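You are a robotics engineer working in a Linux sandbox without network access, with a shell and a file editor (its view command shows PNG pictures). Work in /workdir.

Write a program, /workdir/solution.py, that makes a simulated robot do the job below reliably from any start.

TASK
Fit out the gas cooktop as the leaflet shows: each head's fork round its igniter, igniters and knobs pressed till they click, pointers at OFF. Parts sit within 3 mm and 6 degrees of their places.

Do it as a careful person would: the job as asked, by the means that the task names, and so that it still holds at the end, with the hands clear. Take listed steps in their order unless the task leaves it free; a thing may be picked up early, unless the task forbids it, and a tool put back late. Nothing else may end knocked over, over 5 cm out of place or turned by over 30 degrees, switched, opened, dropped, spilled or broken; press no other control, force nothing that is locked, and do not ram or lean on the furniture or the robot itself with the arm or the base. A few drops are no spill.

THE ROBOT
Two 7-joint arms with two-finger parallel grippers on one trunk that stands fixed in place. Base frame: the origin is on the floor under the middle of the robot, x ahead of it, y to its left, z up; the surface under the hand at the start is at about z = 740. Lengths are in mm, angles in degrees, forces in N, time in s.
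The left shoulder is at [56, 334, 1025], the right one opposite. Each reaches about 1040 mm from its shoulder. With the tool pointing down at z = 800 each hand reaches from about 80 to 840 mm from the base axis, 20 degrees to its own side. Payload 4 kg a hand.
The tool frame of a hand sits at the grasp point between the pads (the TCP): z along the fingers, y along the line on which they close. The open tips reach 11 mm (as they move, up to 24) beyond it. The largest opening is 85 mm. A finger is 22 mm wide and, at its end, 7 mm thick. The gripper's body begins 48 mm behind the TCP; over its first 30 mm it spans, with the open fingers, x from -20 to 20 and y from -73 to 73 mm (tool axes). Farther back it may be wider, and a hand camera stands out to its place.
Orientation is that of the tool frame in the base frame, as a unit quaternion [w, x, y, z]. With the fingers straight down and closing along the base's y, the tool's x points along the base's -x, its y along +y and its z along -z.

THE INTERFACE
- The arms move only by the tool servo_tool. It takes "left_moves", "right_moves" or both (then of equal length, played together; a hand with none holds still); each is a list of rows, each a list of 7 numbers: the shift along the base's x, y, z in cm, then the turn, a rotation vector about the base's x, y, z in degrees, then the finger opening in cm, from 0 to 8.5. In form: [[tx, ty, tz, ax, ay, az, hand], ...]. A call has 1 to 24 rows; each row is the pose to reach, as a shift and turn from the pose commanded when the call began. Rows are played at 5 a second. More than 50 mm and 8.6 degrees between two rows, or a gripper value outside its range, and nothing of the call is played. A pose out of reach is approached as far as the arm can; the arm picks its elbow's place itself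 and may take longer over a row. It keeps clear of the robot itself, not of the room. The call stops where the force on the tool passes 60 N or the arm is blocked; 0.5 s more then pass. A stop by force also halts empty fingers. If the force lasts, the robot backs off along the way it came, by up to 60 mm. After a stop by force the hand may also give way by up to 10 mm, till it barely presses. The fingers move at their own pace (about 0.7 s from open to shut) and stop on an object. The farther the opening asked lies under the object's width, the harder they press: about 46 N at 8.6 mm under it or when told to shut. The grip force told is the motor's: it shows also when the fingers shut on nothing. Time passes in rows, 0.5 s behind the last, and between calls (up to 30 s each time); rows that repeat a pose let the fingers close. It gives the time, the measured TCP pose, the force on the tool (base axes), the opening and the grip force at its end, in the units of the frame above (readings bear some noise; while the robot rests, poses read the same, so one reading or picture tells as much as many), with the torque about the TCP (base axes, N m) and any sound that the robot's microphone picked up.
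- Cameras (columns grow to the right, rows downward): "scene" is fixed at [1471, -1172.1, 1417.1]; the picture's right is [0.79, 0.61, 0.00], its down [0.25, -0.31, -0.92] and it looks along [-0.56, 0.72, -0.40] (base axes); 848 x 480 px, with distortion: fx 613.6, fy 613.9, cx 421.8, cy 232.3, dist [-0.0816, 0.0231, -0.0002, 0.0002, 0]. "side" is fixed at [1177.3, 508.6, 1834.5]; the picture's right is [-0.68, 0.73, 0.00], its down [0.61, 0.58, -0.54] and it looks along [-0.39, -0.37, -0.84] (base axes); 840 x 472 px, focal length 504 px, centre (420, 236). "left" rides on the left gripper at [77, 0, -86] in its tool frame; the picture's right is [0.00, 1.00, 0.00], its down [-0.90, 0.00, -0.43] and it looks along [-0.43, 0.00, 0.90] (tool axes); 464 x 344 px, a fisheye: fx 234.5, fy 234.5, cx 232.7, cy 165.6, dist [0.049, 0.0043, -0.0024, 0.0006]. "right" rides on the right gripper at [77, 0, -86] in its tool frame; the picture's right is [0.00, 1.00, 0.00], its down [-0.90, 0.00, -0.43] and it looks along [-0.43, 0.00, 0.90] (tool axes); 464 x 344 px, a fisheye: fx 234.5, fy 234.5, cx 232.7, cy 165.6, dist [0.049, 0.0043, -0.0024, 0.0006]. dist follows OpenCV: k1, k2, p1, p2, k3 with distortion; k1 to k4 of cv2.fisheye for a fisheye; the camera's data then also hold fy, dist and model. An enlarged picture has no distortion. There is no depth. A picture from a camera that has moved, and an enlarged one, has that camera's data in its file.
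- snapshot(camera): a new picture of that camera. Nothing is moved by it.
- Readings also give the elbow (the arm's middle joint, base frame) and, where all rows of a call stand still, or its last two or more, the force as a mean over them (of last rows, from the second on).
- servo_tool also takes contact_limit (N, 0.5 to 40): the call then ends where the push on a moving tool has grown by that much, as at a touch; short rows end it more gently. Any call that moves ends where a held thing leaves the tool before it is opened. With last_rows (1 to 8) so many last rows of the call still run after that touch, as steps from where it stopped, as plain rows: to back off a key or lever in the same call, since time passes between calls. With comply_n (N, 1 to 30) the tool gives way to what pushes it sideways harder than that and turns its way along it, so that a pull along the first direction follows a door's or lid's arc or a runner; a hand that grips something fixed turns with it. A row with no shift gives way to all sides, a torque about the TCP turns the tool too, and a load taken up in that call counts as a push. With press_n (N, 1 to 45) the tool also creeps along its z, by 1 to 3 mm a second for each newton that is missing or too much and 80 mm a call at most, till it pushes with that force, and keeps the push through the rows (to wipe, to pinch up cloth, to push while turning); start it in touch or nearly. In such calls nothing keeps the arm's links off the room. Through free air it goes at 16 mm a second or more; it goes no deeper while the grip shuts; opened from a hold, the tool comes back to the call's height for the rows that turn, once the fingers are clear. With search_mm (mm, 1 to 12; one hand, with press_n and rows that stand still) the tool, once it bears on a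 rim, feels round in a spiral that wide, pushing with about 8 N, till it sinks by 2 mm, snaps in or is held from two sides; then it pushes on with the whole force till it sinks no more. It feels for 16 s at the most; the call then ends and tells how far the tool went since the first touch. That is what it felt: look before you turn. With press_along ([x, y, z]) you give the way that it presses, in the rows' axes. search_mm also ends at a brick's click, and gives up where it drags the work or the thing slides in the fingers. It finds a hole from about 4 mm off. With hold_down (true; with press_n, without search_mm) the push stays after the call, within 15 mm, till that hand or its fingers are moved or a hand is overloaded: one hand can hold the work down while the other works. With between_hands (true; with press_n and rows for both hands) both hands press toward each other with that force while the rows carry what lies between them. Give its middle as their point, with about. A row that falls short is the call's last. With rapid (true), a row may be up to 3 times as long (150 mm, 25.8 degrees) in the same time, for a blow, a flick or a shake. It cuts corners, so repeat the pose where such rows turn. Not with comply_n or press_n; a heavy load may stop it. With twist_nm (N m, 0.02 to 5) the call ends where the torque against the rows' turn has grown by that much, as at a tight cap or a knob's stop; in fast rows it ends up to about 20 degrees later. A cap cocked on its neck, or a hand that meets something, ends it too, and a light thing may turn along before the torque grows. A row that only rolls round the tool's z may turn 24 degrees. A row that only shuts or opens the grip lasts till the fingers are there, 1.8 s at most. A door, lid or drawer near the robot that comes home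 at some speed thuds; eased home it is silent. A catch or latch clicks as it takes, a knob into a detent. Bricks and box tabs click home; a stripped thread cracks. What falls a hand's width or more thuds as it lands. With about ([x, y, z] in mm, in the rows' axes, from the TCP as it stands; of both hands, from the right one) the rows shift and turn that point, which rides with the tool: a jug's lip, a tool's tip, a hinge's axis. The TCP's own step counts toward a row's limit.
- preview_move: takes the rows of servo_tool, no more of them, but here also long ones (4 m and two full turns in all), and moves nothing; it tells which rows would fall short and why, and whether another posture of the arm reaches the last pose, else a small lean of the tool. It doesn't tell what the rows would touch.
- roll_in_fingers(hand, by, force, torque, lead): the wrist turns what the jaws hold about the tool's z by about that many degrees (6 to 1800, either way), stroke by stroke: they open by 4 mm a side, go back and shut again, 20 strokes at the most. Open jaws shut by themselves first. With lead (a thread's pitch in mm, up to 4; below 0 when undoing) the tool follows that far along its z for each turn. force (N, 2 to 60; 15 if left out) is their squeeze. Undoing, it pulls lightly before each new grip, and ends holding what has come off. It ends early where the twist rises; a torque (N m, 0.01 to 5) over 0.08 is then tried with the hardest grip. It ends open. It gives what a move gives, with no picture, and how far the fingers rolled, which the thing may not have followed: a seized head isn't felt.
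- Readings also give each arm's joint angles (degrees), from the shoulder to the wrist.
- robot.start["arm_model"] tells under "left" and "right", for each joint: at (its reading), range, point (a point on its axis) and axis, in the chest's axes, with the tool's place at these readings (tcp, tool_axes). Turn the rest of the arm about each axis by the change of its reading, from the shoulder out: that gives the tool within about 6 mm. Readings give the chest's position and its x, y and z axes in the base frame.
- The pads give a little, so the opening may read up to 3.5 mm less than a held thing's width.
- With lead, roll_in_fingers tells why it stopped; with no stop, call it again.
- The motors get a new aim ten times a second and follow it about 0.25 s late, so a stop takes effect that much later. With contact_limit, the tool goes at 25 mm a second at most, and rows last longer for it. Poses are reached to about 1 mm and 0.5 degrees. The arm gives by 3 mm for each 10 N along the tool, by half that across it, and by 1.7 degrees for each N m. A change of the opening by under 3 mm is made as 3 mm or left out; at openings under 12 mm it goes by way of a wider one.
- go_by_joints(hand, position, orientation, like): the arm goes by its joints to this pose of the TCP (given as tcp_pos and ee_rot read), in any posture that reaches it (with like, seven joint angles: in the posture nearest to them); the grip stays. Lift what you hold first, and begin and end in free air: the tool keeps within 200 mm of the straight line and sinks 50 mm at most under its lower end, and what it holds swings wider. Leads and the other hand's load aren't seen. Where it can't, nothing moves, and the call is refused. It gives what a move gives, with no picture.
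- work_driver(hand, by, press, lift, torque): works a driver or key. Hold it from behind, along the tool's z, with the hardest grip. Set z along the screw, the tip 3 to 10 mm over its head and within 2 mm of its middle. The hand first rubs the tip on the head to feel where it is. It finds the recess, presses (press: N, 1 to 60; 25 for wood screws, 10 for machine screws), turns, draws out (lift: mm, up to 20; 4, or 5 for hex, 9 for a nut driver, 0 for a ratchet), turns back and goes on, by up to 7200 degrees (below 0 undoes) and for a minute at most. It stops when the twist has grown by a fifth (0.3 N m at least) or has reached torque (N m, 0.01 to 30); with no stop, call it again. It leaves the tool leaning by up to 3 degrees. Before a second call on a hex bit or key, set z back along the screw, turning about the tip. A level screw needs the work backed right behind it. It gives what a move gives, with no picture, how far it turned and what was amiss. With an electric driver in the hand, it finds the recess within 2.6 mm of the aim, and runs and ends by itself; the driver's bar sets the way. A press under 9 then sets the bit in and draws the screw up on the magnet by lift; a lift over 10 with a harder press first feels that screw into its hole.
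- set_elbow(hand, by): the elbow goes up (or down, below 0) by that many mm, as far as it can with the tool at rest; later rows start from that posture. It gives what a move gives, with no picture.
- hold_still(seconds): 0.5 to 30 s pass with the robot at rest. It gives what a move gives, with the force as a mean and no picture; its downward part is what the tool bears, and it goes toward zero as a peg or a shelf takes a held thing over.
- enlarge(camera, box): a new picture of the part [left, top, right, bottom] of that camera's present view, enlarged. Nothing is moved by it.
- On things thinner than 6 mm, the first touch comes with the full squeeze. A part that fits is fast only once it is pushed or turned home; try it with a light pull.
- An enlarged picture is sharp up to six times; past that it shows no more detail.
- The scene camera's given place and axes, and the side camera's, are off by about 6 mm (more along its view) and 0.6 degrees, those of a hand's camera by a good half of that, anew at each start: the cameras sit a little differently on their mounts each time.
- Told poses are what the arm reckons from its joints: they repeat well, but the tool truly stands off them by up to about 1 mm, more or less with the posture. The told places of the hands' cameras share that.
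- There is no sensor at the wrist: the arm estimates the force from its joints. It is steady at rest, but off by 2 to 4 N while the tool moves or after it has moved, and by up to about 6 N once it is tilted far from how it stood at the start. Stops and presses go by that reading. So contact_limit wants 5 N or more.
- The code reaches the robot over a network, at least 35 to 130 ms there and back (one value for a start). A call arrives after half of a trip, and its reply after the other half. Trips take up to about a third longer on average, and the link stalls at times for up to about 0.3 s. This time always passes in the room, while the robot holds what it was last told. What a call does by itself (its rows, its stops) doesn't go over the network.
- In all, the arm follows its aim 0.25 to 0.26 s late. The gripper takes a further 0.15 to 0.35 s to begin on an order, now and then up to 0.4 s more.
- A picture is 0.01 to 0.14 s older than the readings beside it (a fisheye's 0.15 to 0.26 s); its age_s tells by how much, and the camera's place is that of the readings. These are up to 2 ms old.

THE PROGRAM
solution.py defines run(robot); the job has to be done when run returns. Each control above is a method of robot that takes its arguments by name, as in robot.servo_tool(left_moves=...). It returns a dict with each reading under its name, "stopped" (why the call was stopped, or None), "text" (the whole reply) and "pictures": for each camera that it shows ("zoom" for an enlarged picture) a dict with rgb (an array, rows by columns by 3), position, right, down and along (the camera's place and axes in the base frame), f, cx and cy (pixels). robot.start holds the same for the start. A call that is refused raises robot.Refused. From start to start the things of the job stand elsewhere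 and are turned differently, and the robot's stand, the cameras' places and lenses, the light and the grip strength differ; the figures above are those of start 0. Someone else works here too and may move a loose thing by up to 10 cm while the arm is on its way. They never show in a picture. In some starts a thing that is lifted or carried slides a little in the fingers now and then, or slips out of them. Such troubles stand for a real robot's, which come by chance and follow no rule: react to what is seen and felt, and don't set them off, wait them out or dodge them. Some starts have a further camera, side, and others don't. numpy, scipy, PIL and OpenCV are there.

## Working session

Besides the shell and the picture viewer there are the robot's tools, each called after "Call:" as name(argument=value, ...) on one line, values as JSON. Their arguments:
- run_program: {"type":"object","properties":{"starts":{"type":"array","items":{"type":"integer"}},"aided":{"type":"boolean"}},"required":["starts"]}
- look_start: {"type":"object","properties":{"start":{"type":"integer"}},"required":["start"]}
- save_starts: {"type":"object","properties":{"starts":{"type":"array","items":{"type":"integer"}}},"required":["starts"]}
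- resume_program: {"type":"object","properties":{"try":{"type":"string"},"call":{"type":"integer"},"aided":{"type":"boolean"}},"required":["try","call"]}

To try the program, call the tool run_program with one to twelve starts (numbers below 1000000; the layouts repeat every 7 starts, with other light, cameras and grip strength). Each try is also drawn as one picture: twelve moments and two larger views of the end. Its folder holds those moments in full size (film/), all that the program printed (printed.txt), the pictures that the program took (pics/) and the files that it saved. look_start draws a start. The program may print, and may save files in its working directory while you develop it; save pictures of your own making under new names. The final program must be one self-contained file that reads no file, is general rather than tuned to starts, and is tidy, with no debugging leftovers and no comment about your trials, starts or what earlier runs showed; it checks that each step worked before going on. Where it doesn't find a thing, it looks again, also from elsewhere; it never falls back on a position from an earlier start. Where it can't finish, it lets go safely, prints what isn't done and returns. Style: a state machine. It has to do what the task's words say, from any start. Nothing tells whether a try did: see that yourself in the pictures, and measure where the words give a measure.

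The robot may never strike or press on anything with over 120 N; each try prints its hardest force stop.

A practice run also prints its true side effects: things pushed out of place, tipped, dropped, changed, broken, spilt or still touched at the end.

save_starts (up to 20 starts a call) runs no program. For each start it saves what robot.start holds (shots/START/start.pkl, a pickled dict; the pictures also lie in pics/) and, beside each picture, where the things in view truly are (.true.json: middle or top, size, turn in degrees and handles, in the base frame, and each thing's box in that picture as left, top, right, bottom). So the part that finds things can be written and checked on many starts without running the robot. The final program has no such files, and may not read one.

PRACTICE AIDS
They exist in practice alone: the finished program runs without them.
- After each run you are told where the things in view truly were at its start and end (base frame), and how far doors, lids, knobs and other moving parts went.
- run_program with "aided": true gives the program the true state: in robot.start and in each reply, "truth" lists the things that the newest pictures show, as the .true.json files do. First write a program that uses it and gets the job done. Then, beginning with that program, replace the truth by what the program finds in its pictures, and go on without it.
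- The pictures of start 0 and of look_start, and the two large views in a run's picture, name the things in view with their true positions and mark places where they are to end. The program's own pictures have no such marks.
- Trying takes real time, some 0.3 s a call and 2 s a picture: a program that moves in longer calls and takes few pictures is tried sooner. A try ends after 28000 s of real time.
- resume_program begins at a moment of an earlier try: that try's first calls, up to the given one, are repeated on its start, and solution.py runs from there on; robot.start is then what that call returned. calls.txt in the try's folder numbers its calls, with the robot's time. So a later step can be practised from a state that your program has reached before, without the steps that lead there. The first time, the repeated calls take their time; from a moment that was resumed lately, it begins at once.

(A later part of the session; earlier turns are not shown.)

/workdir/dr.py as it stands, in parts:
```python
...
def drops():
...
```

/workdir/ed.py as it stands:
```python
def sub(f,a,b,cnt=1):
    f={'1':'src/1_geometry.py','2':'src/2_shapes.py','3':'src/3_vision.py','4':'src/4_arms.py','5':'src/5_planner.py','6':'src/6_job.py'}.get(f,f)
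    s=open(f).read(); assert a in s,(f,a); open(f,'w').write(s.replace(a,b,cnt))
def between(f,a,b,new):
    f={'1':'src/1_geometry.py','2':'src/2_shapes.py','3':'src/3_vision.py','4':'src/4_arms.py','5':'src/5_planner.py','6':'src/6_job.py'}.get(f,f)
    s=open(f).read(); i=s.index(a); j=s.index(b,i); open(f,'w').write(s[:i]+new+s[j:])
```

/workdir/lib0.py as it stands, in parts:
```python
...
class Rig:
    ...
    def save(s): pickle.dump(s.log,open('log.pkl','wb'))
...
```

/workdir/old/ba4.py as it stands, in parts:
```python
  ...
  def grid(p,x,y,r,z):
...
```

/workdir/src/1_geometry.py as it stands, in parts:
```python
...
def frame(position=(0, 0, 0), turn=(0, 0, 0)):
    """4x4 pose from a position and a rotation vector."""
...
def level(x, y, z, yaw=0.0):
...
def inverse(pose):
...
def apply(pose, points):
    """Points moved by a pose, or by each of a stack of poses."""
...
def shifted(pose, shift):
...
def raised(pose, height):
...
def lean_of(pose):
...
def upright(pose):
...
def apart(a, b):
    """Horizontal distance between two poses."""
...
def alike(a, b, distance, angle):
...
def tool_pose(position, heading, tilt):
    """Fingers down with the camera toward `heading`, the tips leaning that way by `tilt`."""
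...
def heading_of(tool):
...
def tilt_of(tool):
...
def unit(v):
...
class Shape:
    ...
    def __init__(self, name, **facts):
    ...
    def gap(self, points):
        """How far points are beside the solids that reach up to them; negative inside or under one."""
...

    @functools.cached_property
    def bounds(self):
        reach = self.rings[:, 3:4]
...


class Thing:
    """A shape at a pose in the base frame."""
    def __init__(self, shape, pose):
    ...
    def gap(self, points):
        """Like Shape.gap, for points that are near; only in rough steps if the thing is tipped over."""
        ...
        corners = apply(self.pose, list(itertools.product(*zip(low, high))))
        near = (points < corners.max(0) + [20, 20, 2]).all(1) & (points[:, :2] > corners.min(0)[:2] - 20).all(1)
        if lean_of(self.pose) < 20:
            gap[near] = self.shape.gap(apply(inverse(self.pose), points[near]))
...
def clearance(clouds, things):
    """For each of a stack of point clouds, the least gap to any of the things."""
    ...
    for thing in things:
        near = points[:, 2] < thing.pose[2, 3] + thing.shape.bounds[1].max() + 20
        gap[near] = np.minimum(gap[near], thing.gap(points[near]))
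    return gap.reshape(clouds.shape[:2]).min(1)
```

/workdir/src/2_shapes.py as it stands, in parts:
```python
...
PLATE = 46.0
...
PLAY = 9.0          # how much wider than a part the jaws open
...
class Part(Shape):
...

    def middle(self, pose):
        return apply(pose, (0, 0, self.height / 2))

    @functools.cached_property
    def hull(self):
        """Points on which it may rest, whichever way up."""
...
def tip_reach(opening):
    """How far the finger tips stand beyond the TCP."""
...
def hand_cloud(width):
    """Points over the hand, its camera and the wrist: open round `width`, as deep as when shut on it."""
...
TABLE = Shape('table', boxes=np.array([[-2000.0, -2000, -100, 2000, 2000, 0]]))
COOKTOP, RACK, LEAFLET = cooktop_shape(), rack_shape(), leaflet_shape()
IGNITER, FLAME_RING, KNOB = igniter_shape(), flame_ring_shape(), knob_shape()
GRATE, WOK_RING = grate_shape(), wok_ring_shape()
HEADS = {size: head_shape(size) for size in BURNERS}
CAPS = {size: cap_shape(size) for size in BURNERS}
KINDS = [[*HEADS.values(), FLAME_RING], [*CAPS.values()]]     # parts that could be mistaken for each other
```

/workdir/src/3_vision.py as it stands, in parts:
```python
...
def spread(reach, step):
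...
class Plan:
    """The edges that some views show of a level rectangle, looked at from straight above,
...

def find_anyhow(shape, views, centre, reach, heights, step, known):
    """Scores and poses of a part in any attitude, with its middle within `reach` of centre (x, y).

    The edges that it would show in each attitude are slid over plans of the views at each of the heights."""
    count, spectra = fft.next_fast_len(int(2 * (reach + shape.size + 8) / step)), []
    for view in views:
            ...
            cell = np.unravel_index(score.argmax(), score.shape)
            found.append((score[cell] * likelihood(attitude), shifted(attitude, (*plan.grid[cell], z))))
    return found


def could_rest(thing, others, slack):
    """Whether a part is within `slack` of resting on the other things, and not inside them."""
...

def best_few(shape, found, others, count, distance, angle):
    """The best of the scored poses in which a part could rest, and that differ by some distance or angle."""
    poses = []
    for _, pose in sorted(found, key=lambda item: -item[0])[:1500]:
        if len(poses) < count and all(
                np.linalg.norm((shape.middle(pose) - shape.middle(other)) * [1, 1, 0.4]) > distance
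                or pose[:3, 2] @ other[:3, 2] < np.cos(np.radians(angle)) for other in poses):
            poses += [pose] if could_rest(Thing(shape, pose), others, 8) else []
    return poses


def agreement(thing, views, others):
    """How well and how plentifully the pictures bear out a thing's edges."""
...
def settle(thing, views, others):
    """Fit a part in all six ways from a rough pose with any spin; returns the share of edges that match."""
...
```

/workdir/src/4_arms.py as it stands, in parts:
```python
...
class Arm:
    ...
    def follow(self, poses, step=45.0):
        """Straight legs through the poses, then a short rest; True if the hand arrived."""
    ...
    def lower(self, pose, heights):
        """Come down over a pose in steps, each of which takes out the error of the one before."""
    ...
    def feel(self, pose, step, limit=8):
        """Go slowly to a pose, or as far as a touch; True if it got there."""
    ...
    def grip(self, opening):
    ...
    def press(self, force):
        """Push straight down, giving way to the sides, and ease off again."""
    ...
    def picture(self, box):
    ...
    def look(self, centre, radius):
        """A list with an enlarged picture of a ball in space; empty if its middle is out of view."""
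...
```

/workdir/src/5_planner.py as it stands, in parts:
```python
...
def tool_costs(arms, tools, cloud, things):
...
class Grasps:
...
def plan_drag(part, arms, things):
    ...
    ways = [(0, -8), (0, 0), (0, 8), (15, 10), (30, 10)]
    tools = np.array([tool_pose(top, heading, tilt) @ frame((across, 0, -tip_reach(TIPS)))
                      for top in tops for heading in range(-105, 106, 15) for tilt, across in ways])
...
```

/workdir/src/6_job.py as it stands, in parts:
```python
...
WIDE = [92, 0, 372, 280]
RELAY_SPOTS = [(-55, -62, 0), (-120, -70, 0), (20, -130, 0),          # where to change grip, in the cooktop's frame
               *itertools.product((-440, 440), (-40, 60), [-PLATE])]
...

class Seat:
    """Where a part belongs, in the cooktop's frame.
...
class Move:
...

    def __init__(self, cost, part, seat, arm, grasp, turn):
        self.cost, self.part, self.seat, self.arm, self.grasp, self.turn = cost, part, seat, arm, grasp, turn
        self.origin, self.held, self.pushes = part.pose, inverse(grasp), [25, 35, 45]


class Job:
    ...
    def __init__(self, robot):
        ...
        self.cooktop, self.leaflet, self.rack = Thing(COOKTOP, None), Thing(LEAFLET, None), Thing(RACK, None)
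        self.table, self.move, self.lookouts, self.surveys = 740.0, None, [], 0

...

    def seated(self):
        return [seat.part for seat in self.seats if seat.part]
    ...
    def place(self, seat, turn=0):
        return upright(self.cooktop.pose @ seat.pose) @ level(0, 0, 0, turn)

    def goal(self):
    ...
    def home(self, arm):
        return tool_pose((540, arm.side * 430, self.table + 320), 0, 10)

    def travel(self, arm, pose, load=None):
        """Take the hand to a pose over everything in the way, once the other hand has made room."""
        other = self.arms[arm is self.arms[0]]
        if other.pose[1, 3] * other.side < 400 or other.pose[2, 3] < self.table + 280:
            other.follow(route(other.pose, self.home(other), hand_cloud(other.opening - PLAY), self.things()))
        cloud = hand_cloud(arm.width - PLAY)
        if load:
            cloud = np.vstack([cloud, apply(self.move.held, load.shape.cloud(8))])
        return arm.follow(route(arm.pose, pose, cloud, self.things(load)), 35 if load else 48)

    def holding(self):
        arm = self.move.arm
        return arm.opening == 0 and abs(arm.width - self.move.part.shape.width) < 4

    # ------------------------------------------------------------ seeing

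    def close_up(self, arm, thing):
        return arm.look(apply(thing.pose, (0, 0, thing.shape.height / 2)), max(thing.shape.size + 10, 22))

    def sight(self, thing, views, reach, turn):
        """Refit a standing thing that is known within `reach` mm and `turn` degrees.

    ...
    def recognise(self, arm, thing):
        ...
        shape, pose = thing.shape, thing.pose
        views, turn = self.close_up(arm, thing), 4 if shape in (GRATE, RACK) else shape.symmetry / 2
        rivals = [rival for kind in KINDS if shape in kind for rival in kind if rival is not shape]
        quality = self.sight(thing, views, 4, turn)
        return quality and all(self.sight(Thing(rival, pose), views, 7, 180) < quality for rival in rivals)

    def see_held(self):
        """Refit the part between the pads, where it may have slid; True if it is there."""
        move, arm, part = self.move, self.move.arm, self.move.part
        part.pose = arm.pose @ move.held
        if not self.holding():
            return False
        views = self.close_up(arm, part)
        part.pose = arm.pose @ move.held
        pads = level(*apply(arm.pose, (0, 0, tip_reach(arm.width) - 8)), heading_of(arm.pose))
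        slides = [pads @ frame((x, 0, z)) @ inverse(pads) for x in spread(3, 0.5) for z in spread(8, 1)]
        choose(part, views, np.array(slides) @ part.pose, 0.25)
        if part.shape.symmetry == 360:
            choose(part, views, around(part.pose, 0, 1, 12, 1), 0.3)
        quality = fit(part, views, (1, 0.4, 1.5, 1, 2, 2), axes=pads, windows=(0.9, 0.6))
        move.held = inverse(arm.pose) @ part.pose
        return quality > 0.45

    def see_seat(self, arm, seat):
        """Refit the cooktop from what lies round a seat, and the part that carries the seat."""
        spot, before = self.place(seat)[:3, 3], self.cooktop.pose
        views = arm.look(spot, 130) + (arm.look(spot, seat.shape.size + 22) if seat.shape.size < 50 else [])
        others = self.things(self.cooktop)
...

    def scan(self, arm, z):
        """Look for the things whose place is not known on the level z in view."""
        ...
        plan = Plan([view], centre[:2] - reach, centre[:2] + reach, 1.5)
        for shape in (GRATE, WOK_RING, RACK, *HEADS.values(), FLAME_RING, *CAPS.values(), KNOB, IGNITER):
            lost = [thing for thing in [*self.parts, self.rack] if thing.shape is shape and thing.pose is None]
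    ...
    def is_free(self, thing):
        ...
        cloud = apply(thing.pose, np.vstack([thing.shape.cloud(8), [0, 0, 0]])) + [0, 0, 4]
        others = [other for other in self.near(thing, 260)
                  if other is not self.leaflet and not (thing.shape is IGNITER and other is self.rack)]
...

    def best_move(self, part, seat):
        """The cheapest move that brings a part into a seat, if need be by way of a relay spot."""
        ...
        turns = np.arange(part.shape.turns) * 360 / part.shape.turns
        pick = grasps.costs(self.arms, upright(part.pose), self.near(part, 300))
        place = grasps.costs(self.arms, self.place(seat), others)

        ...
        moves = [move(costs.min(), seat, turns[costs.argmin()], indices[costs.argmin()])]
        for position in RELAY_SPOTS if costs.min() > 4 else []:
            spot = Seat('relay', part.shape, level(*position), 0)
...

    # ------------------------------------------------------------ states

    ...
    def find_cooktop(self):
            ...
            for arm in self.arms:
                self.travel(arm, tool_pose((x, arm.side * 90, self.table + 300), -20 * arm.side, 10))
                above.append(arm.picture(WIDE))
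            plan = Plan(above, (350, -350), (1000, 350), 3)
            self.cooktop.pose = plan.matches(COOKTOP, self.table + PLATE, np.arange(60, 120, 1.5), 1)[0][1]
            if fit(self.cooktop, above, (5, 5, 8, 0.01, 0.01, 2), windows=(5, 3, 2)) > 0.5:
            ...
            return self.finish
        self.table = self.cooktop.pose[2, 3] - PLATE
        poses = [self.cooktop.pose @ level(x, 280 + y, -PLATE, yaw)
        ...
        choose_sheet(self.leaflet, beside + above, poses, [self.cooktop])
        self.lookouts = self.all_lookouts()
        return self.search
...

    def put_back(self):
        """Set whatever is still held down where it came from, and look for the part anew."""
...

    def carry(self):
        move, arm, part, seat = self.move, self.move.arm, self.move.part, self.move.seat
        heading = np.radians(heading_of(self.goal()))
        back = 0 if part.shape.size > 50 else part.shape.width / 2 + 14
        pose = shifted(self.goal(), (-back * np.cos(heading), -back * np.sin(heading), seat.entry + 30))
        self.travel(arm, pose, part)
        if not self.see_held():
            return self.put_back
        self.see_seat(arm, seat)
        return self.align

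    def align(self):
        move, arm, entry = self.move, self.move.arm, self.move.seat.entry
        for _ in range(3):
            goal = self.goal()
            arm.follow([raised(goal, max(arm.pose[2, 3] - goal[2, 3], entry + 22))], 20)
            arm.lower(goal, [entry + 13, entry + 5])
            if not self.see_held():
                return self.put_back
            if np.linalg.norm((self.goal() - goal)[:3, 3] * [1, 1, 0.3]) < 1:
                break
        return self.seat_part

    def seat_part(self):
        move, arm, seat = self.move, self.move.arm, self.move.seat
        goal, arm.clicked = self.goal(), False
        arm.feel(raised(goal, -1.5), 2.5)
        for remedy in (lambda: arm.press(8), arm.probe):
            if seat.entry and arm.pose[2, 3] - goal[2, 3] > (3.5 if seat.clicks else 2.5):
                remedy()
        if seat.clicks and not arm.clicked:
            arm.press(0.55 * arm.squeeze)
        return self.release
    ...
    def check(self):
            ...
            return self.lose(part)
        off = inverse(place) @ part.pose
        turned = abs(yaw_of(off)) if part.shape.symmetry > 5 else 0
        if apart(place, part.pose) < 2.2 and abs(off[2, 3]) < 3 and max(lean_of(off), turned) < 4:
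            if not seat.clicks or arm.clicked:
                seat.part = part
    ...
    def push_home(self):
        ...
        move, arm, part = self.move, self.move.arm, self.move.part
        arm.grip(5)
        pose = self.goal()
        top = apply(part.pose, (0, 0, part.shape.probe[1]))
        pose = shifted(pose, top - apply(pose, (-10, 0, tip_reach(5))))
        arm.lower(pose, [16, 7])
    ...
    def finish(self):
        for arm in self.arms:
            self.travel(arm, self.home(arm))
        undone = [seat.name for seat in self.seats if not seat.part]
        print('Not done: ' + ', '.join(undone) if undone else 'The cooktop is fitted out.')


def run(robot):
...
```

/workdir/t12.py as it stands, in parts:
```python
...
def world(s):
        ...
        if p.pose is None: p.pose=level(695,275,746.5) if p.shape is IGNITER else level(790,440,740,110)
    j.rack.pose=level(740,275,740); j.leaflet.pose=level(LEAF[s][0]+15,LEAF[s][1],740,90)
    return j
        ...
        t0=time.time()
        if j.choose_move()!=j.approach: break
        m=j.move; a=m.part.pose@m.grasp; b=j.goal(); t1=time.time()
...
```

```bash
cd /workdir && python3 - <<'E'
from ed import *
sub('1',"""        near = points[:, 2] < thing.pose[2, 3] + thing.shape.bounds[1].max() + 20
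        gap[near] = np.minimum(gap[near], thing.gap(points[near]))
""","""        np.minimum(gap, thing.gap(points), out=gap)
""")
between('1',"        near = (points < corners.max(0)","        if lean_of(self.pose) < 20","""        (x0, y0, _), (x1, y1, top) = corners.min(0) - 20, corners.max(0) + [20, 20, 2]
        x, y, z = points.T
        near = (z < top) & (x > x0) & (x < x1) & (y > y0) & (y < y1)
""")
between('3',"def find_anyhow(","    count, spectra",'''def find_anyhow(shape, views, centre, reach, heights, step, known):
    """Scores and poses, the best first, of a part in any attitude with its middle within `reach` of centre (x, y).

    The edges that it would show in each attitude are slid over plans of the views at each of the heights."""
''')
sub('3',"""(*plan.grid[cell], z))))
    return found
""","""(*plan.grid[cell], z))))
    return sorted(found, key=lambda item: -item[0])[:600]
""")
between('3',"def best_few(","def agreement(",'''def best_few(shape, found, others, count, distance, angle):
    """The first of the scored poses in which a part could rest, and that differ by some distance or angle."""
    few = []
    for score, pose in found:
        if len(few) < count and all(
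                np.linalg.norm((shape.middle(pose) - shape.middle(other)) * [1, 1, 0.4]) > distance
                or pose[:3, 2] @ other[:3, 2] < np.cos(np.radians(angle)) for _, other in few):
            few += [(score, pose)] if could_rest(Thing(shape, pose), others, 8) else []
    return few


''')
between('6',"RELAY_SPOTS =","class Seat",'''RELAY_SPOTS = [(-55, -62, 0), (-120, -70, 0), (20, -130, 0), (150, 10, 0), (-180, -70, 0),     # in the cooktop's frame
               *itertools.product((-440, -330, 330, 440), (-120, -40, 60), [-PLATE])]
SEARCH_SPOTS = np.array([*itertools.product((510.0, 690, 870, 330), range(-540, 541, 180))])
MOST_TRIES = 12
MOST_REFUSALS = 10


''')
sub('6',"""    def __init__(self, cost, part, seat, arm, grasp, turn):
        self.cost, self.part, self.seat, self.arm, self.grasp, self.turn = cost, part, seat, arm, grasp, turn
        self.origin, self.held, self.pushes = part.pose, inverse(grasp), [25, 35, 45]
""","""    def __init__(self, cost, part, seat, arm, grasp, turn=0, stroke=None):
        self.cost, self.part, self.seat, self.arm, self.grasp, self.turn = cost, part, seat, arm, grasp, turn
        self.origin, self.held, self.pushes, self.stroke = part.pose, inverse(grasp), [25, 35, 45], stroke
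""")
sub('6',"""turned by how much from the seat's pose.\"\"\"""","""turned by how much from the seat's pose.

    A move with a stroke has no seat: the finger tips only draw the part aside.\"\"\"""")
between('6',"        self.table, self.move,","    def seated(",'''        self.table, self.move = Thing(TABLE, level(0, 0, 740)), None
        self.unsearched = {part: list(SEARCH_SPOTS) for part in self.parts}

    def run(self):
        state, refusals = self.set_up, 0
        while state:
            try:
                state = state()
            except self.robot.Refused as refusal:
                refusals += 1
                if state == self.finish or refusals > MOST_REFUSALS:
                    print('The robot refused to go on:', refusal)
                    state = self.report
                elif self.move and self.holding():
                    state = self.put_back
                else:
                    state = self.hunt if self.leaflet.pose is not None else self.finish

    # ------------------------------------------------------------ what is known

    def things(self, without=None):
        everything = [self.table, self.cooktop, self.leaflet, self.rack, *self.parts]
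        return [thing for thing in everything if thing.pose is not None and thing is not without]

    def near(self, thing, reach=200):
        return [other for other in self.things(thing)
                if other.shape in (TABLE, COOKTOP, LEAFLET) or apart(other.pose, thing.pose) < reach]

    def over_table(self, height):
        return self.table.pose[2, 3] + height

    def ground(self, point):
        """The point on the plate or on the table that is under another."""
        inside = np.abs(apply(inverse(self.cooktop.pose), (*point[:2], 0))[:2]).max() < 200
        return np.r_[point[:2], self.over_table(PLATE * inside)]

    def rested(self, part):
        """A part as the planning takes it: not sunk into the plate or the table by an error of sight."""
        lowest = apply(part.pose, part.shape.hull)[:, 2].min()
        surface = self.over_table(PLATE * (lowest > self.over_table(PLATE - 5)))
        return Thing(part.shape, raised(part.pose, max(surface - lowest, 0)))

    def forget(self, part):
        """Give up a part's place; it is to be searched for from there outward."""
        last = part.shape.middle(part.pose)[:2]
        spots = sorted(SEARCH_SPOTS, key=lambda spot: np.linalg.norm(spot - last))
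        part.pose, self.unsearched[part] = None, [last, *spots]

''')
sub('6',"""        return upright(self.cooktop.pose @ seat.pose) @ level(0, 0, 0, turn)
""","""        origin = frame(seat.pose[:3, 3])
        return upright(self.cooktop.pose @ origin) @ inverse(origin) @ seat.pose @ level(0, 0, 0, turn)
""")
sub('6',"self.table + 320), 0, 10)","self.over_table(320)), 0, 10)")
between('6',"    def travel(","    def holding(",'''    def travel(self, arm, pose, load=None):
        """Take the hand to a pose over everything in the way, once the other hand has made room."""
        other = self.arms[arm is self.arms[0]]
        if other.pose[1, 3] * other.side < 400 or other.pose[2, 3] < self.over_table(280):
            self.go(other, self.home(other))
        return self.go(arm, pose, load)

    def go(self, arm, pose, load=None):
        cloud = hand_cloud(max(arm.width, arm.opening) - PLAY)
        if load:
            cloud = np.vstack([cloud, apply(self.move.held, load.shape.cloud(8))])
        for _ in range(2):
            if arm.follow(route(arm.pose, pose, cloud, self.things(load)), 35 if load else 48):
                return True
            if load and not self.holding():
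                return False
        arm.snags.append(pose)
        return False

''')
sub('6',"self.close_up(arm, thing):\n" if False else "        return arm.look(apply(thing.pose, (0, 0, thing.shape.height / 2)), max(thing.shape.size + 10, 22))\n",'''        return arm.look(thing.shape.middle(thing.pose), max(thing.shape.size + 10, 22))

    def look_round(self, spot, radius, distance, count):
        """The arm that looked, and its pictures of a ball in space from several sides."""
        (arm, poses), views = plan_views(spot, distance, count, self.arms, self.things()), []
        arm.opening = 85.0
        for pose in poses:
            self.travel(arm, pose)
            views += arm.look(spot, radius)
        return arm, views
''')
sub('6',"Refit a standing thing that","Refit a thing that")
sub('6',"""        views, turn = self.close_up(arm, thing), 4 if shape in (GRATE, RACK) else shape.symmetry / 2
        rivals = [rival for kind in KINDS if shape in kind for rival in kind if rival is not shape]
        quality = self.sight(thing, views, 4, turn)
        return quality and all(self.sight(Thing(rival, pose), views, 7, 180) < quality for rival in rivals)
""","""        views, turn = self.close_up(arm, thing), 4 if shape in (GRATE, RACK) else shape.symmetry / 2
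        quality = self.sight(thing, views, 4, turn)
        return (quality > (0.75 if shape is RACK else 0)
                and all(self.sight(Thing(rival, pose), views, 7, 180) < quality for rival in rivals(shape)))

    def inspect(self, part, spot):
        \"\"\"Look closely for a part that lies anyhow at a spot; True if it is there.\"\"\"
        shape, others = part.shape, self.things(part)
        _, views = self.look_round(spot, shape.size + 28, max(190, 2.2 * shape.size), 3)
        if len(views) < 2:
            return False
        found = find_anyhow(shape, views, spot[:2], 22, spot[2] + spread(24, 6), 2 if shape is GRATE else 0.8, others)
        trials = [Thing(shape, pose) for _, pose in best_few(shape, found, others, 20, 3, 12)]
        trials = [trial for trial in trials if settle(trial, views, others) > 0.62 and could_rest(trial, others, 4)]
        if not trials:
            return False
        best = max(trials, key=lambda trial: agreement(trial, views, others))
        bar = agreement(best, views, others)
        for rival in [Thing(rival, best.pose) for rival in rivals(shape)]:
            settle(rival, views, others)
            if agreement(rival, views, others) > bar:
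                return False
        if bar > 30:
            part.pose = best.pose
        return bar > 30
""")
sub('2',"""KINDS = [[*HEADS.values(), FLAME_RING], [*CAPS.values()]]     # parts that could be mistaken for each other
""","""

def rivals(shape):
    \"\"\"The parts that could be mistaken for this one.\"\"\"
    kinds = [*HEADS.values(), FLAME_RING], CAPS.values()
    return [rival for kind in kinds if shape in kind for rival in kind if rival is not shape]

""")
sub('2',"""    def middle(self, pose):
        return apply(pose, (0, 0, self.height / 2))

""","")
sub('1',"    @functools.cached_property\n    def bounds","""    def middle(self, pose):
        return apply(pose, (0, 0, self.height / 2))

    @functools.cached_property
    def bounds""")
between('6',"    def scan(","        for shape in (GRATE, WOK_RING",'''    def verify(self, arm, view):
        """Refit the loose parts that a wide view shows, and forget those that are not where they were."""
        for part in self.loose():
            if part.pose is not None and self.in_plain_view(view, part):
                if not self.sight(part, [view], 2, 2) and not self.sight(part, self.close_up(arm, part), 4, 6):
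                    self.forget(part)

    def scan(self, arm):
        """Look for the things whose place is not known among those that stand on the table in view."""
        view, z = arm.picture(WIDE), self.over_table(0)
        self.verify(arm, view)
        reach = 0.85 * (view.eye[2] - z)
        centre = view.eye + view.camera[:3, 2] * (z - view.eye[2]) / view.camera[2, 2]
        plan = Plan([view], centre[:2] - reach, centre[:2] + reach, 1.5)
''')
between('6',"        others = [other for other in self.near(thing, 260)","    def best_move",'''        others = [other for other in self.near(thing, 260) if other not in (self.leaflet, self.table)]
        return (clearance(cloud[None], others)[0] > -3.5
                and all(apart(other.pose, thing.pose) > 15 for other in others if other is not self.rack))

    # ------------------------------------------------------------ choosing

    def free_spots(self, part):
        """The relay spots with room for a part, as seats, the nearest first."""
        spots = [Seat('relay', part.shape, level(*position), 0) for position in RELAY_SPOTS]
        footprints = apply(np.array([self.place(spot) for spot in spots]), part.shape.cloud(8)) + [0, 0, 3]
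        spots = [spot for spot, room in zip(spots, clearance(footprints, self.things(part))) if room > 8]
        return sorted(spots, key=lambda spot: apart(self.place(spot), part.pose))

    def is_covered(self, part):
        """Whether a part lies so far under the plate's edge that it can't be lifted."""
        return clearance(apply(part.pose, part.shape.hull)[None] + [0, 0, 5], [self.cooktop])[0] < -4

''')
between('6',"        pick = grasps.costs(self.arms, upright","        place = grasps","""        pick = grasps.costs(self.arms, self.rested(part).pose, self.near(part, 400))
        if lean_of(part.pose) > 25 or self.is_covered(part):
            pick += np.inf
""")
between('6',"        for position in RELAY_SPOTS if","    # ------------------------------------------------------------ states",'''        for spot in self.free_spots(part)[:8] if costs.min() > 4 and np.isfinite(pick.min()) else []:
            if apart(self.place(spot), part.pose) > 20:
                there = grasps.costs(self.arms, self.place(spot), others)
                (first, indices), (second, _) = pairings(pick, there), pairings(there, place)
                fits = (turns[:, None] + turns) % part.shape.symmetry == 0
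                total = first + np.where(fits, second, np.inf).min(1) + 4
                moves.append(move(total.min(), spot, turns[total.argmin()], indices[total.argmin()]))
        return min(moves, key=lambda move: move.cost)

    def rescue(self, part):
        """A move for a part that can't go to a seat from where it lies: to a free spot, or else just aside."""
        others, spots = self.things(part), [self.place(spot) for spot in self.free_spots(part)[:4]]
        if part.shape.bands and spots and not self.is_covered(part):
            cost, arm, grasp, end = plan_righting(self.rested(part), self.arms, others, spots)
            if np.isfinite(cost):
                return Move(cost, part, Seat('relay', part.shape, inverse(self.cooktop.pose) @ end, 0), arm, grasp)
        cost, arm, tool, stroke = plan_drag(part, self.arms, others)
        return Move(cost, part, None, arm, inverse(part.pose) @ tool, stroke=stroke)

''')
sub('6',"self.table + 300), -20","self.over_table(300)), -20")
sub('6',"self.table + PLATE, np.arange","self.over_table(PLATE), np.arange")
sub('6',"self.table = self.cooktop.pose[2, 3] - PLATE","self.table.pose = level(0, 0, self.cooktop.pose[2, 3] - PLATE)")
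between('6',"        self.lookouts = self.all_lookouts()","    def put_back(",'''        return self.survey

    def survey(self):
        """Look over the table from one place after another, until every part's place is known."""
        places = [(540, 430, 10), (720, 430, 20)], [(400, 450, 5), (600, 260, 10), (780, 300, 25), (640, 560, 15)]
        for group, arm in itertools.product(places, self.arms[::-1]):
            for x, y, tilt in group:
                if any(part.pose is None for part in self.parts):
                    self.travel(arm, tool_pose((x, arm.side * y, self.over_table(320)), 0, tilt))
                    self.scan(arm)
        return self.hunt

    def hunt(self):
        """Search the next spot for a missing part, which may lie in any attitude and on anything."""
        part = next((part for part in self.loose() if part.pose is None and self.unsearched[part]), None)
        if not part:
            return self.choose_move
        shape, last_seen = part.shape, len(self.unsearched[part]) > len(SEARCH_SPOTS)
        spot, found = self.ground(self.unsearched[part].pop(0)) + [0, 0, 10], []
        arm, views = self.look_round(spot, 180, 330, 2)
        if not views:
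            return self.hunt
        self.verify(arm, views[-1])
        reach, step = (120, 2) if shape is GRATE else (40, 1.25)
        for shift in itertools.product(spread(120 - reach, 80), repeat=2):
            tile = find_anyhow(shape, views, spot[:2] + shift, reach, self.over_table(np.arange(5, 115, 9)), step,
                               self.things())
            found += best_few(shape, tile, self.things(), 3, 25, 180)
        found.sort(key=lambda item: item[0] * (np.linalg.norm(shape.middle(item[1]) - spot) / 500 - 1))
        likely = [shape.middle(pose) for _, pose in best_few(shape, found, self.things(), 2 + last_seen, 25, 180)]
        any(self.inspect(part, place) for place in likely + [spot] * last_seen)
        return self.hunt

    def lose(self, part):
        self.forget(part)
        return self.hunt

    def choose_move(self):
        """Take the next step of the leaflet: go on with the part last handled, or else with the one best at hand."""
        step = next(([s for s in step if not s.part] for step in self.steps if not all(s.part for s in step)), [])
        last, moves = self.move and self.move.part, []
        for shape in {seat.shape: None for seat in step}:
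            parts = [part for part in self.loose()
                     if part.shape is shape and part.pose is not None and self.tries[part] < MOST_TRIES]
            options = [[self.best_move(part, seat) for part in parts] for seat in step if seat.shape is shape]
            pairs = linear_sum_assignment([[min(move.cost, 99) for move in row] for row in options])
            moves += [options[row][column] for row, column in zip(*pairs)]
        moves.sort(key=lambda move: (not (move.part is last and (move.cost < 99 or lean_of(last.pose) > 4)), move.cost))
        for move in moves:
            self.move = move if np.isfinite(move.cost) else self.rescue(move.part)
            if np.isfinite(self.move.cost):
                self.tries[move.part] += 1
                return self.approach if self.move.seat else self.drag
        return self.finish

    def drag(self):
        move, arm, part = self.move, self.move.arm, self.move.part
        pose, arm.opening = part.pose @ move.grasp, TIPS
        if self.travel(arm, raised(pose, 40)) and arm.lower(pose, [16, 7]) and not arm.feel(raised(pose, -6), 2, 6):
            arm.stroke(move.stroke)
            part.pose = shifted(part.pose, move.stroke)
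        arm.snags.append(pose)
        arm.follow([raised(arm.pose, 12)], 4)
        arm.follow([raised(arm.pose, LOOK)])
        return self.lose(part)

    def approach(self):
        move, arm, part = self.move, self.move.arm, self.move.part
        arm.opening = min(part.shape.width + PLAY, 85)
        if not self.travel(arm, raised(part.pose @ move.grasp, LOOK)):
            return self.choose_move
        turn = 180 if part.shape.symmetry == 360 and lean_of(part.pose) < 25 else 12
        if not self.sight(part, self.close_up(arm, part), 5, turn):
            return self.lose(part)
        return self.grasp if alike(part.pose, move.origin, 5, 6) else self.choose_move

    def grasp(self):
        move, arm, part = self.move, self.move.arm, self.move.part
        pose = part.pose @ move.grasp
        tips = apply(pose, self.grasps[part.shape].cloud)[:, 2].min()
        top = apply(part.pose, part.shape.hull)[:, 2].max() - tips
        if arm.lower(pose, [top + 14, top + 4]) and arm.feel(pose, 5):
            arm.grip(0)
            move.held = inverse(arm.pose) @ part.pose
            move.held[1, 3] = inverse(move.grasp)[1, 3]
            if self.holding() and arm.follow([raised(pose, 20)], 6) and self.see_held():
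                return self.carry
        arm.snags.append(pose)
        return self.put_back

''')
between('6',"    def carry(","    def seat_part(",'''    def carry(self):
        """Bring the part near its seat, to where the camera sees the seat beyond it."""
        move, arm, part, seat = self.move, self.move.arm, self.move.part, self.move.seat
        heading = np.radians(heading_of(self.goal()))
        back = part.shape.width / 2 + 14 if seat.entry and part.shape.size < 50 else 0
        pose = shifted(self.goal(), (-back * np.cos(heading), -back * np.sin(heading), seat.entry + 30))
        arrived = self.travel(arm, pose, part)
        if not (self.see_held() and arrived):
            return self.put_back
        if seat.entry:
            self.see_seat(arm, seat)
        return self.align

    def align(self):
        move, arm, entry = self.move, self.move.arm, self.move.seat.entry
        for _ in range(3):
            goal = self.goal()
            arrived = (arm.follow([raised(goal, max(arm.pose[2, 3] - goal[2, 3], entry + 22))], 20)
                       and arm.lower(goal, [entry + 13, entry + 5]))
            if not (self.see_held() and arrived):
                return self.put_back
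            if np.linalg.norm((self.goal() - goal)[:3, 3] * [1, 1, 0.3]) < 1:
                break
        return self.seat_part

''')
sub('6',"if seat.entry and arm.pose[2, 3]","if seat.entry and self.holding() and arm.pose[2, 3]")
sub('6',"if seat.clicks and not arm.clicked:\n            arm.press(0.55","if seat.clicks and self.holding() and not arm.clicked:\n            arm.press(0.55")
sub('6',"""        off = inverse(place) @ part.pose
""","""        off = inverse(place) @ part.pose
        if lean_of(part.pose) < 3:
            part.pose = upright(part.pose)
""")
sub('6',"arm.grip(5)","arm.grip(TIPS)"); sub('6',"tip_reach(5)","tip_reach(TIPS)")
sub('6',"""            self.travel(arm, self.home(arm))
        undone""","""            self.travel(arm, self.home(arm))
        return self.report

    def report(self):
        undone""")
E
sed -i 's/j.rack.pose=level(740,275,740)/j.rack.pose=level(740,275,740)/; s/if j.choose_move()!=j.approach: break/if j.choose_move()!=j.approach: break/' t12.py; (python3 t12.py 0 > v/o1.txt 2>&1 & python3 t12.py 5 > v/o2.txt 2>&1; wait); cat v/o1.txt; tail -12 v/o2.txt
```

```text
start 0
  small igniter  igniter    left  cost 0.0 tilt 10 head   -5  -22 [737. 275. 783.] [832, 861] 1.4s 0.0s
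  medium igniter igniter    left  cost 0.0 tilt 10 head   -5  -27 [692. 275. 783.] [832, 861] 0.7s 0.0s
  large igniter  igniter    left  cost 0.0 tilt 15 head   -5  -42 [781. 275. 783.] [833, 862] 0.1s 0.1s
  medium head    edium head right cost 0.4 tilt 15 head   41   28 [ 689. -296.  764.] [829, 875] 0.5s 0.1s
  large head     large head right cost 0.7 tilt 15 head   49   43 [ 789. -296.  762.] [827, 873] 0.3s 0.1s
  small head     small head right cost 3.1 tilt 35 head   -0   -7 [ 577. -327.  766.] [831, 877] 0.1s 0.1s
  flame ring     flame ring left  cost 2.1 tilt 15 head  -54  -42 [724. 339. 766.] [831, 861] 0.1s 0.1s
  medium cap     medium cap left  cost 0.8 tilt 10 head   -5  -27 [633. 284. 765.] [829, 860] 0.4s 0.0s
  large cap      large cap  right cost 1.3 tilt  5 head   37   23 [ 489. -304.  761.] [826, 865] 0.3s 0.0s
  small cap      small cap  left  cost 2.0 tilt 10 head  -43  -22 [482. 269. 766.] [846, 862] 0.1s 0.1s
  small knob     knob       left  cost 2.0 tilt 30 head  -20  -25 [861. 312. 768.] [833, 862] 0.5s 0.1s
  relay          knob       left  cost 4.6 tilt 20 head   -3  -25 [785. 440. 768.] [863, 863, 844] 0.3s 0.1s
  large knob     knob       right cost 0.3 tilt 20 head   20   20 [712. -74. 814.] [862] 0.3s 0.0s
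  medium knob    knob       left  cost 5.2 tilt 35 head  -27  -25 [895. 398. 768.] [847, 862] 0.2s 0.1s
  large grate    grate      right cost 0.3 tilt 15 head  -25   -2 [ 783. -449.  805.] [915, 915, 886] 0.1s 0.3s
  small grate    grate      left  cost 0.3 tilt 10 head   12   -2 [471. 469. 805.] [870, 870, 886] 0.1s 0.1s
  medium grate   grate      right cost 0.6 tilt 10 head   10   -2 [ 586. -497.  805.] [930, 930, 886] 0.0s 0.4s
  wok ring       wok ring   left  cost 0.1 tilt 10 head   39  -52 [660. 603. 775.] [854, 902] 0.2s 0.2s
[]
  large cap      large cap  right cost 1.0 tilt  5 head    2   19 [ 509. -312.  761.] [826, 865] 0.4s 0.1s
  small cap      small cap  left  cost 2.2 tilt 15 head   55  -21 [498. 274. 767.] [846, 862] 0.1s 0.1s
  small knob     knob       left  cost 3.1 tilt 35 head  -24  -24 [861. 295. 768.] [832, 862] 0.8s 0.1s
  relay          knob       left  cost 5.5 tilt 25 head   -3  -24 [784. 440. 768.] [863, 863, 844] 0.3s 0.2s
  large knob     knob       right cost 0.7 tilt 25 head   21   21 [744. -71. 814.] [862] 0.2s 0.0s
  relay          knob       left  cost 6.9 tilt 25 head  -29  -24 [768. 347. 768.] [863, 863, 844] 0.1s 0.2s
  medium knob    knob       right cost 1.9 tilt 25 head   21   21 [744. -71. 814.] [862] 0.0s 0.0s
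  large grate    grate      right cost 0.2 tilt 10 head   -0   -1 [ 543. -492.  805.] [870, 886] 0.3s 0.2s
  medium grate   grate      right cost 0.4 tilt 15 head   -4   -1 [ 770. -453.  805.] [930, 930, 886] 0.2s 0.4s
  small grate    grate      left  cost 0.5 tilt 15 head   33   -1 [472. 447. 805.] [930, 930, 886] 0.0s 0.3s
  wok ring       wok ring   left  cost 0.2 tilt 15 head   40  -51 [667. 569. 775.] [854, 902] 0.2s 0.1s
[]
```

```bash
cd /workdir && cat > t24.py <<'E'
import sys,os
from dr import *
class R: pass
def mid(t): return apply(t.pose,(0,8.5 if 'head' in t.shape.name else 0,t.shape.height/2))
def scene(k):
    d=D[k]; s=SH[d['name']]; r=R(); r.start=pickle.load(open(f'shots/0/start.pkl','rb')); j=Job(r)
    for a,b in d['things']:
        if a in('cooktop','leaflet','rack'): getattr(j,a).pose=b
        else: next(p for p in j.parts if p.shape.name==a and p.pose is None).pose=b
    j.table.pose=level(0,0,j.cooktop.pose[2,3]-46); part=next(p for p in j.parts if p.shape is s and p.pose is None)
    f=f'v/pose{k}.npy'
    if not os.path.exists(f):
        V=[view(d['L'],i) for i in d['close']]; c=np.array(d['truth']['centre'],float); oth=j.things()
        F=find_anyhow(s,V,c[:2]+[2,-3],15,c[2]+spread(12,6),2 if s is GRATE else .8,oth); T=[Thing(s,p) for _,p in best_few(s,F,oth,20,3,12)]
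        if k==34:
            T=[Thing(s,shifted(p,c-s.middle(p))) for p in [level(0,0,0,a)@frame(turn=(0,90,0)) for a in range(0,360,20)]]
        for t in T: settle(t,V,oth)
        t=max(T,key=lambda t:agreement(t,V,oth)*could_rest(t,oth,4)); np.save(f,t.pose); print('  fitted',(mid(t)-c).round(1),'lean %.0f'%lean_of(t.pose),d['truth']['tilt'],agreement(t,V,oth).round())
    part.pose=np.load(f); return j,part
D=drops()
if __name__=='__main__':
  for k in map(int,sys.argv[1:]):
    j,part=scene(k); seat=next(s for s in j.seats if s.shape is part.shape); print(k,part.shape.name,part.shape.middle(part.pose).round(),'axis',part.pose[:3,2].round(2))
    for n in range(6):
        t0=time.time(); m=min([j.best_move(part,s) for s in j.seats if s.shape is part.shape],key=lambda m:m.cost)
        if not np.isfinite(m.cost): m=j.rescue(part)
        j.move=m; a=part.pose@m.grasp
        if not np.isfinite(m.cost): print('   STUCK'); break
        if m.seat:
            b=j.place(m.seat,m.turn); print('   %s %s cost %.1f pick h%.0f t%.0f -> h%.0f t%.0f lean %.0f at'%(m.seat.name,m.arm.name,m.cost,heading_of(a),tilt_of(a),heading_of(b@m.grasp),tilt_of(b@m.grasp),lean_of(b)),b[:3,3].round(),'%.0fs'%(time.time()-t0),flush=True); part.pose=b
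            if lean_of(b)<70: break
        else: print('   drag',m.arm.name,'cost %.1f h%.0f t%.0f'%(m.cost,heading_of(a),tilt_of(a)),m.stroke.round(),'%.0fs'%(time.time()-t0),flush=True); ax=unit(part.pose[:3,2]*[1,1,0]); al=ax*(ax@m.stroke); part.pose=shifted(part.pose,al+(m.stroke-al)/2 if part.shape is IGNITER else m.stroke)
E
(python3 t24.py 0 3 4 8 34 24 > v/o1.txt 2>&1 & python3 t24.py 1 5 10 16 20 22 23 35 37 47 48 27 > v/o2.txt 2>&1; wait); cat v/o1.txt v/o2.txt
```

```text
  fitted [-1.  -0.6 -0.3] lean 89 90 158.0
0 igniter [549. -21. 792.] axis [-0.95 -0.32  0.01]
   relay right cost 4.0 pick h19 t9 -> h-2 t10 lean 90 at [733. -73. 792.] 3s
   relay right cost 4.7 pick h-2 t60 -> h-92 t-30 lean 0 at [ 720. -198.  786.] 1s
  fitted [ 1.6  0.4 -0.5] lean 63 63 97.0
3 igniter [492. 125. 796.] axis [ 0.8  -0.39  0.45]
   relay left cost 0.8 pick h-26 t-13 -> h0 t50 lean 0 at [645. 163. 786.] 1s
  fitted [ 0.2  1.5 -1.1] lean 90 90 203.0
4 igniter [643. 311. 745.] axis [-0.11  0.99 -0.  ]
   drag left cost 0.1 h-15 t-0 [  4. -35.   0.] 1s
   relay left cost 10.7 pick h-84 t40 -> h0 t40 lean 90 at [802.  33. 791.] 3s
   relay left cost 3.6 pick h0 t60 -> h-90 t-30 lean 0 at [646. 163. 785.] 1s
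  fitted [ 0.  -0.8 -0.4] lean 91 90 177.0
8 igniter [696.  92. 792.] axis [-0.51 -0.86 -0.02]
   relay left cost 6.2 pick h59 t61 -> h60 t-30 lean 0 at [655. 140. 785.] 1s
  fitted [0.4 0.3 0.7] lean 90 90 60.0
34 igniter [741. 207. 747.] axis [-0.89 -0.45  0.  ]
   STUCK
  fitted [-1.1 -0.1 -1.7] lean 90 90 162.0
24 knob [798. 243. 756.] axis [-0.06  1.   -0.  ]
   STUCK
  fitted [ 0.4 -0.1 -0. ] lean 11 11 166.0
1 medium head [593. -72. 797.] axis [0.05 0.18 0.98]
   medium head right cost 0.5 pick h45 t1 -> h38 t10 lean 0 at [549.  93. 793.] 0s
  fitted [-1.4 -0.9  0.8] lean 12 11 398.0
5 large head [ 747. -258.  752.] axis [0.2  0.03 0.98]
   large head right cost 1.5 pick h40 t5 -> h45 t15 lean 0 at [581. -92. 793.] 0s
  fitted [0.8 1.  0.8] lean 11 11 238.0
10 large head [ 602. -158.  799.] axis [ 0.04 -0.2   0.98]
   large head left cost 1.9 pick h-38 t11 -> h-45 t20 lean 0 at [ 592. -115.  795.] 0s
  fitted [-0.1  0.2  1. ] lean 11 12 212.0
16 medium head [545.  75. 799.] axis [-0.1  -0.16  0.98]
   medium head left cost 6.1 pick h-33 t20 -> h-30 t20 lean 0 at [576. 104. 793.] 1s
  fitted [-1.   1.3  1.7] lean 10 10 160.0
20 large head [ 590. -153.  799.] axis [-0.07 -0.16  0.98]
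   large head left cost 3.3 pick h-24 t20 -> h-21 t20 lean 0 at [ 621. -115.  793.] 0s
  fitted [-0.4  2.   1. ] lean 73 73 139.0
22 medium head [ 675. -238.  767.] axis [ 0.1  -0.95  0.29]
   drag right cost 0.0 h15 t-0 [ -0. -30.   0.] 0s
   STUCK
  fitted [-0.9  0.7  1.4] lean 11 10 143.0
23 small head [735. 106. 800.] axis [-0.19  0.02  0.98]
   small head left cost 0.4 pick h10 t26 -> h-26 t15 lean 0 at [770. 107. 793.] 0s
  fitted [-0.2 -0.9  0.6] lean 69 69 187.0
35 large head [ 756. -248.  771.] axis [-0.01 -0.94  0.35]
   drag right cost 3.0 h-0 t15 [ 26. -15.   0.] 0s
   drag right cost 3.0 h-0 t15 [ 15. -26.   0.] 0s
   STUCK
  fitted [-0.9 -0.5  0.2] lean 10 10 230.0
37 small head [ 663. -142.  796.] axis [ 0.15 -0.08  0.98]
   small head left cost 1.4 pick h-32 t15 -> h-36 t25 lean 0 at [780.  89. 794.] 0s
  fitted [-0.8  0.2  0.1] lean 8 9 219.0
47 large head [ 633. -170.  797.] axis [ 0.04 -0.14  0.99]
   large head right cost 1.3 pick h-19 t5 -> h-16 t10 lean 0 at [ 625. -115.  794.] 0s
  fitted [-0.3  0.3  1. ] lean 15 16 208.0
48 medium head [ 697. -140.  800.] axis [0.25 0.07 0.96]
   medium head right cost 0.2 pick h20 t-0 -> h24 t15 lean 0 at [575.  92. 793.] 0s
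  fitted [-0.5  2.1  0.9] lean 16 16 315.0
27 grate [ 771. -287.  790.] axis [ 0.   -0.27  0.96]
   drag right cost 3.0 h15 t15 [-26.  15.   0.] 0s
   large grate right cost 2.4 pick h89 t26 -> h4 t10 lean 0 at [ 621. -113.  786.] 0s
```

```bash
cd /workdir && cat > t25.py <<'E'
from t24 import *
for k in (24,22,35,27,34):
    j,part=scene(k); shape=part.shape; P=j.rested(part).pose; loc=apply(inverse(j.cooktop.pose),shape.middle(P))
    print(k,'covered',j.is_covered(part),clearance(apply(part.pose,shape.hull)[None]+[0,0,5],[j.cooktop]),'local',loc.round(),len(j.free_spots(part)))
    if not shape.bands: continue
    cloud=hand_cloud(shape.width); downhill=np.degrees(np.arctan2(-P[2,1],-P[2,0]))
    G=np.array([level(0,0,z,downhill+turn)@tool_pose((0,0,0),0,tilt)@frame((across,0,depth-tip_reach(shape.width))) for turn in (0,180) for z in shape.bands for tilt in range(-180,180,10) for across,depth in ((0,8),(0,4),(-7,3.5),(7,3.5))])
    T=P@G; w=np.abs(tilt_of(T)-23)<60; own=clearance(apply(T,cloud),[Thing(shape,P)])>1.2
    st=np.isfinite(tool_costs(j.arms,T,cloud,[]).min(0)); print('  tilt ok',w.sum(),'own',(w&own).sum(),'strain',(w&own&st).sum(),sorted({(int(heading_of(t)),int(tilt_of(t))) for t in T[w&own&st]}))
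    for o in j.things(part):
        ok=np.isfinite(tool_costs(j.arms,T[w&own&st],cloud,[o]).min(0))
        if not ok.all(): print('    ',o.shape.name,ok.sum(),sorted({int(tilt_of(t)) for t in T[w&own&st][ok]}))
E
python3 t25.py
```

```text
24 covered False [4.85] local [ 238. -128.  -27.] 11
  tilt ok 192 own 192 strain 0 []
22 covered False [0.88] local [-232.   30.  -18.] 8
  tilt ok 192 own 2 strain 2 [(96, 73)]
     grate 0 []
35 covered False [3.55] local [-234.  -70.  -14.] 2
  tilt ok 192 own 2 strain 0 []
27 covered False [29.75] local [-289.  -63.    3.] 6
34 covered True [-8.46] local [222. -48. -38.] 14
  tilt ok 288 own 288 strain 108 [(26, 0), (26, 9), (26, 19), (26, 29), (26, 39), (26, 49), (26, 59), (26, 69), (26, 79)]
     table 36 [0, 9, 19, 29, 39, 49, 59, 69]
     cooktop 0 []
     leaflet 93 [0, 9, 19, 29, 39, 49, 59, 69]
```

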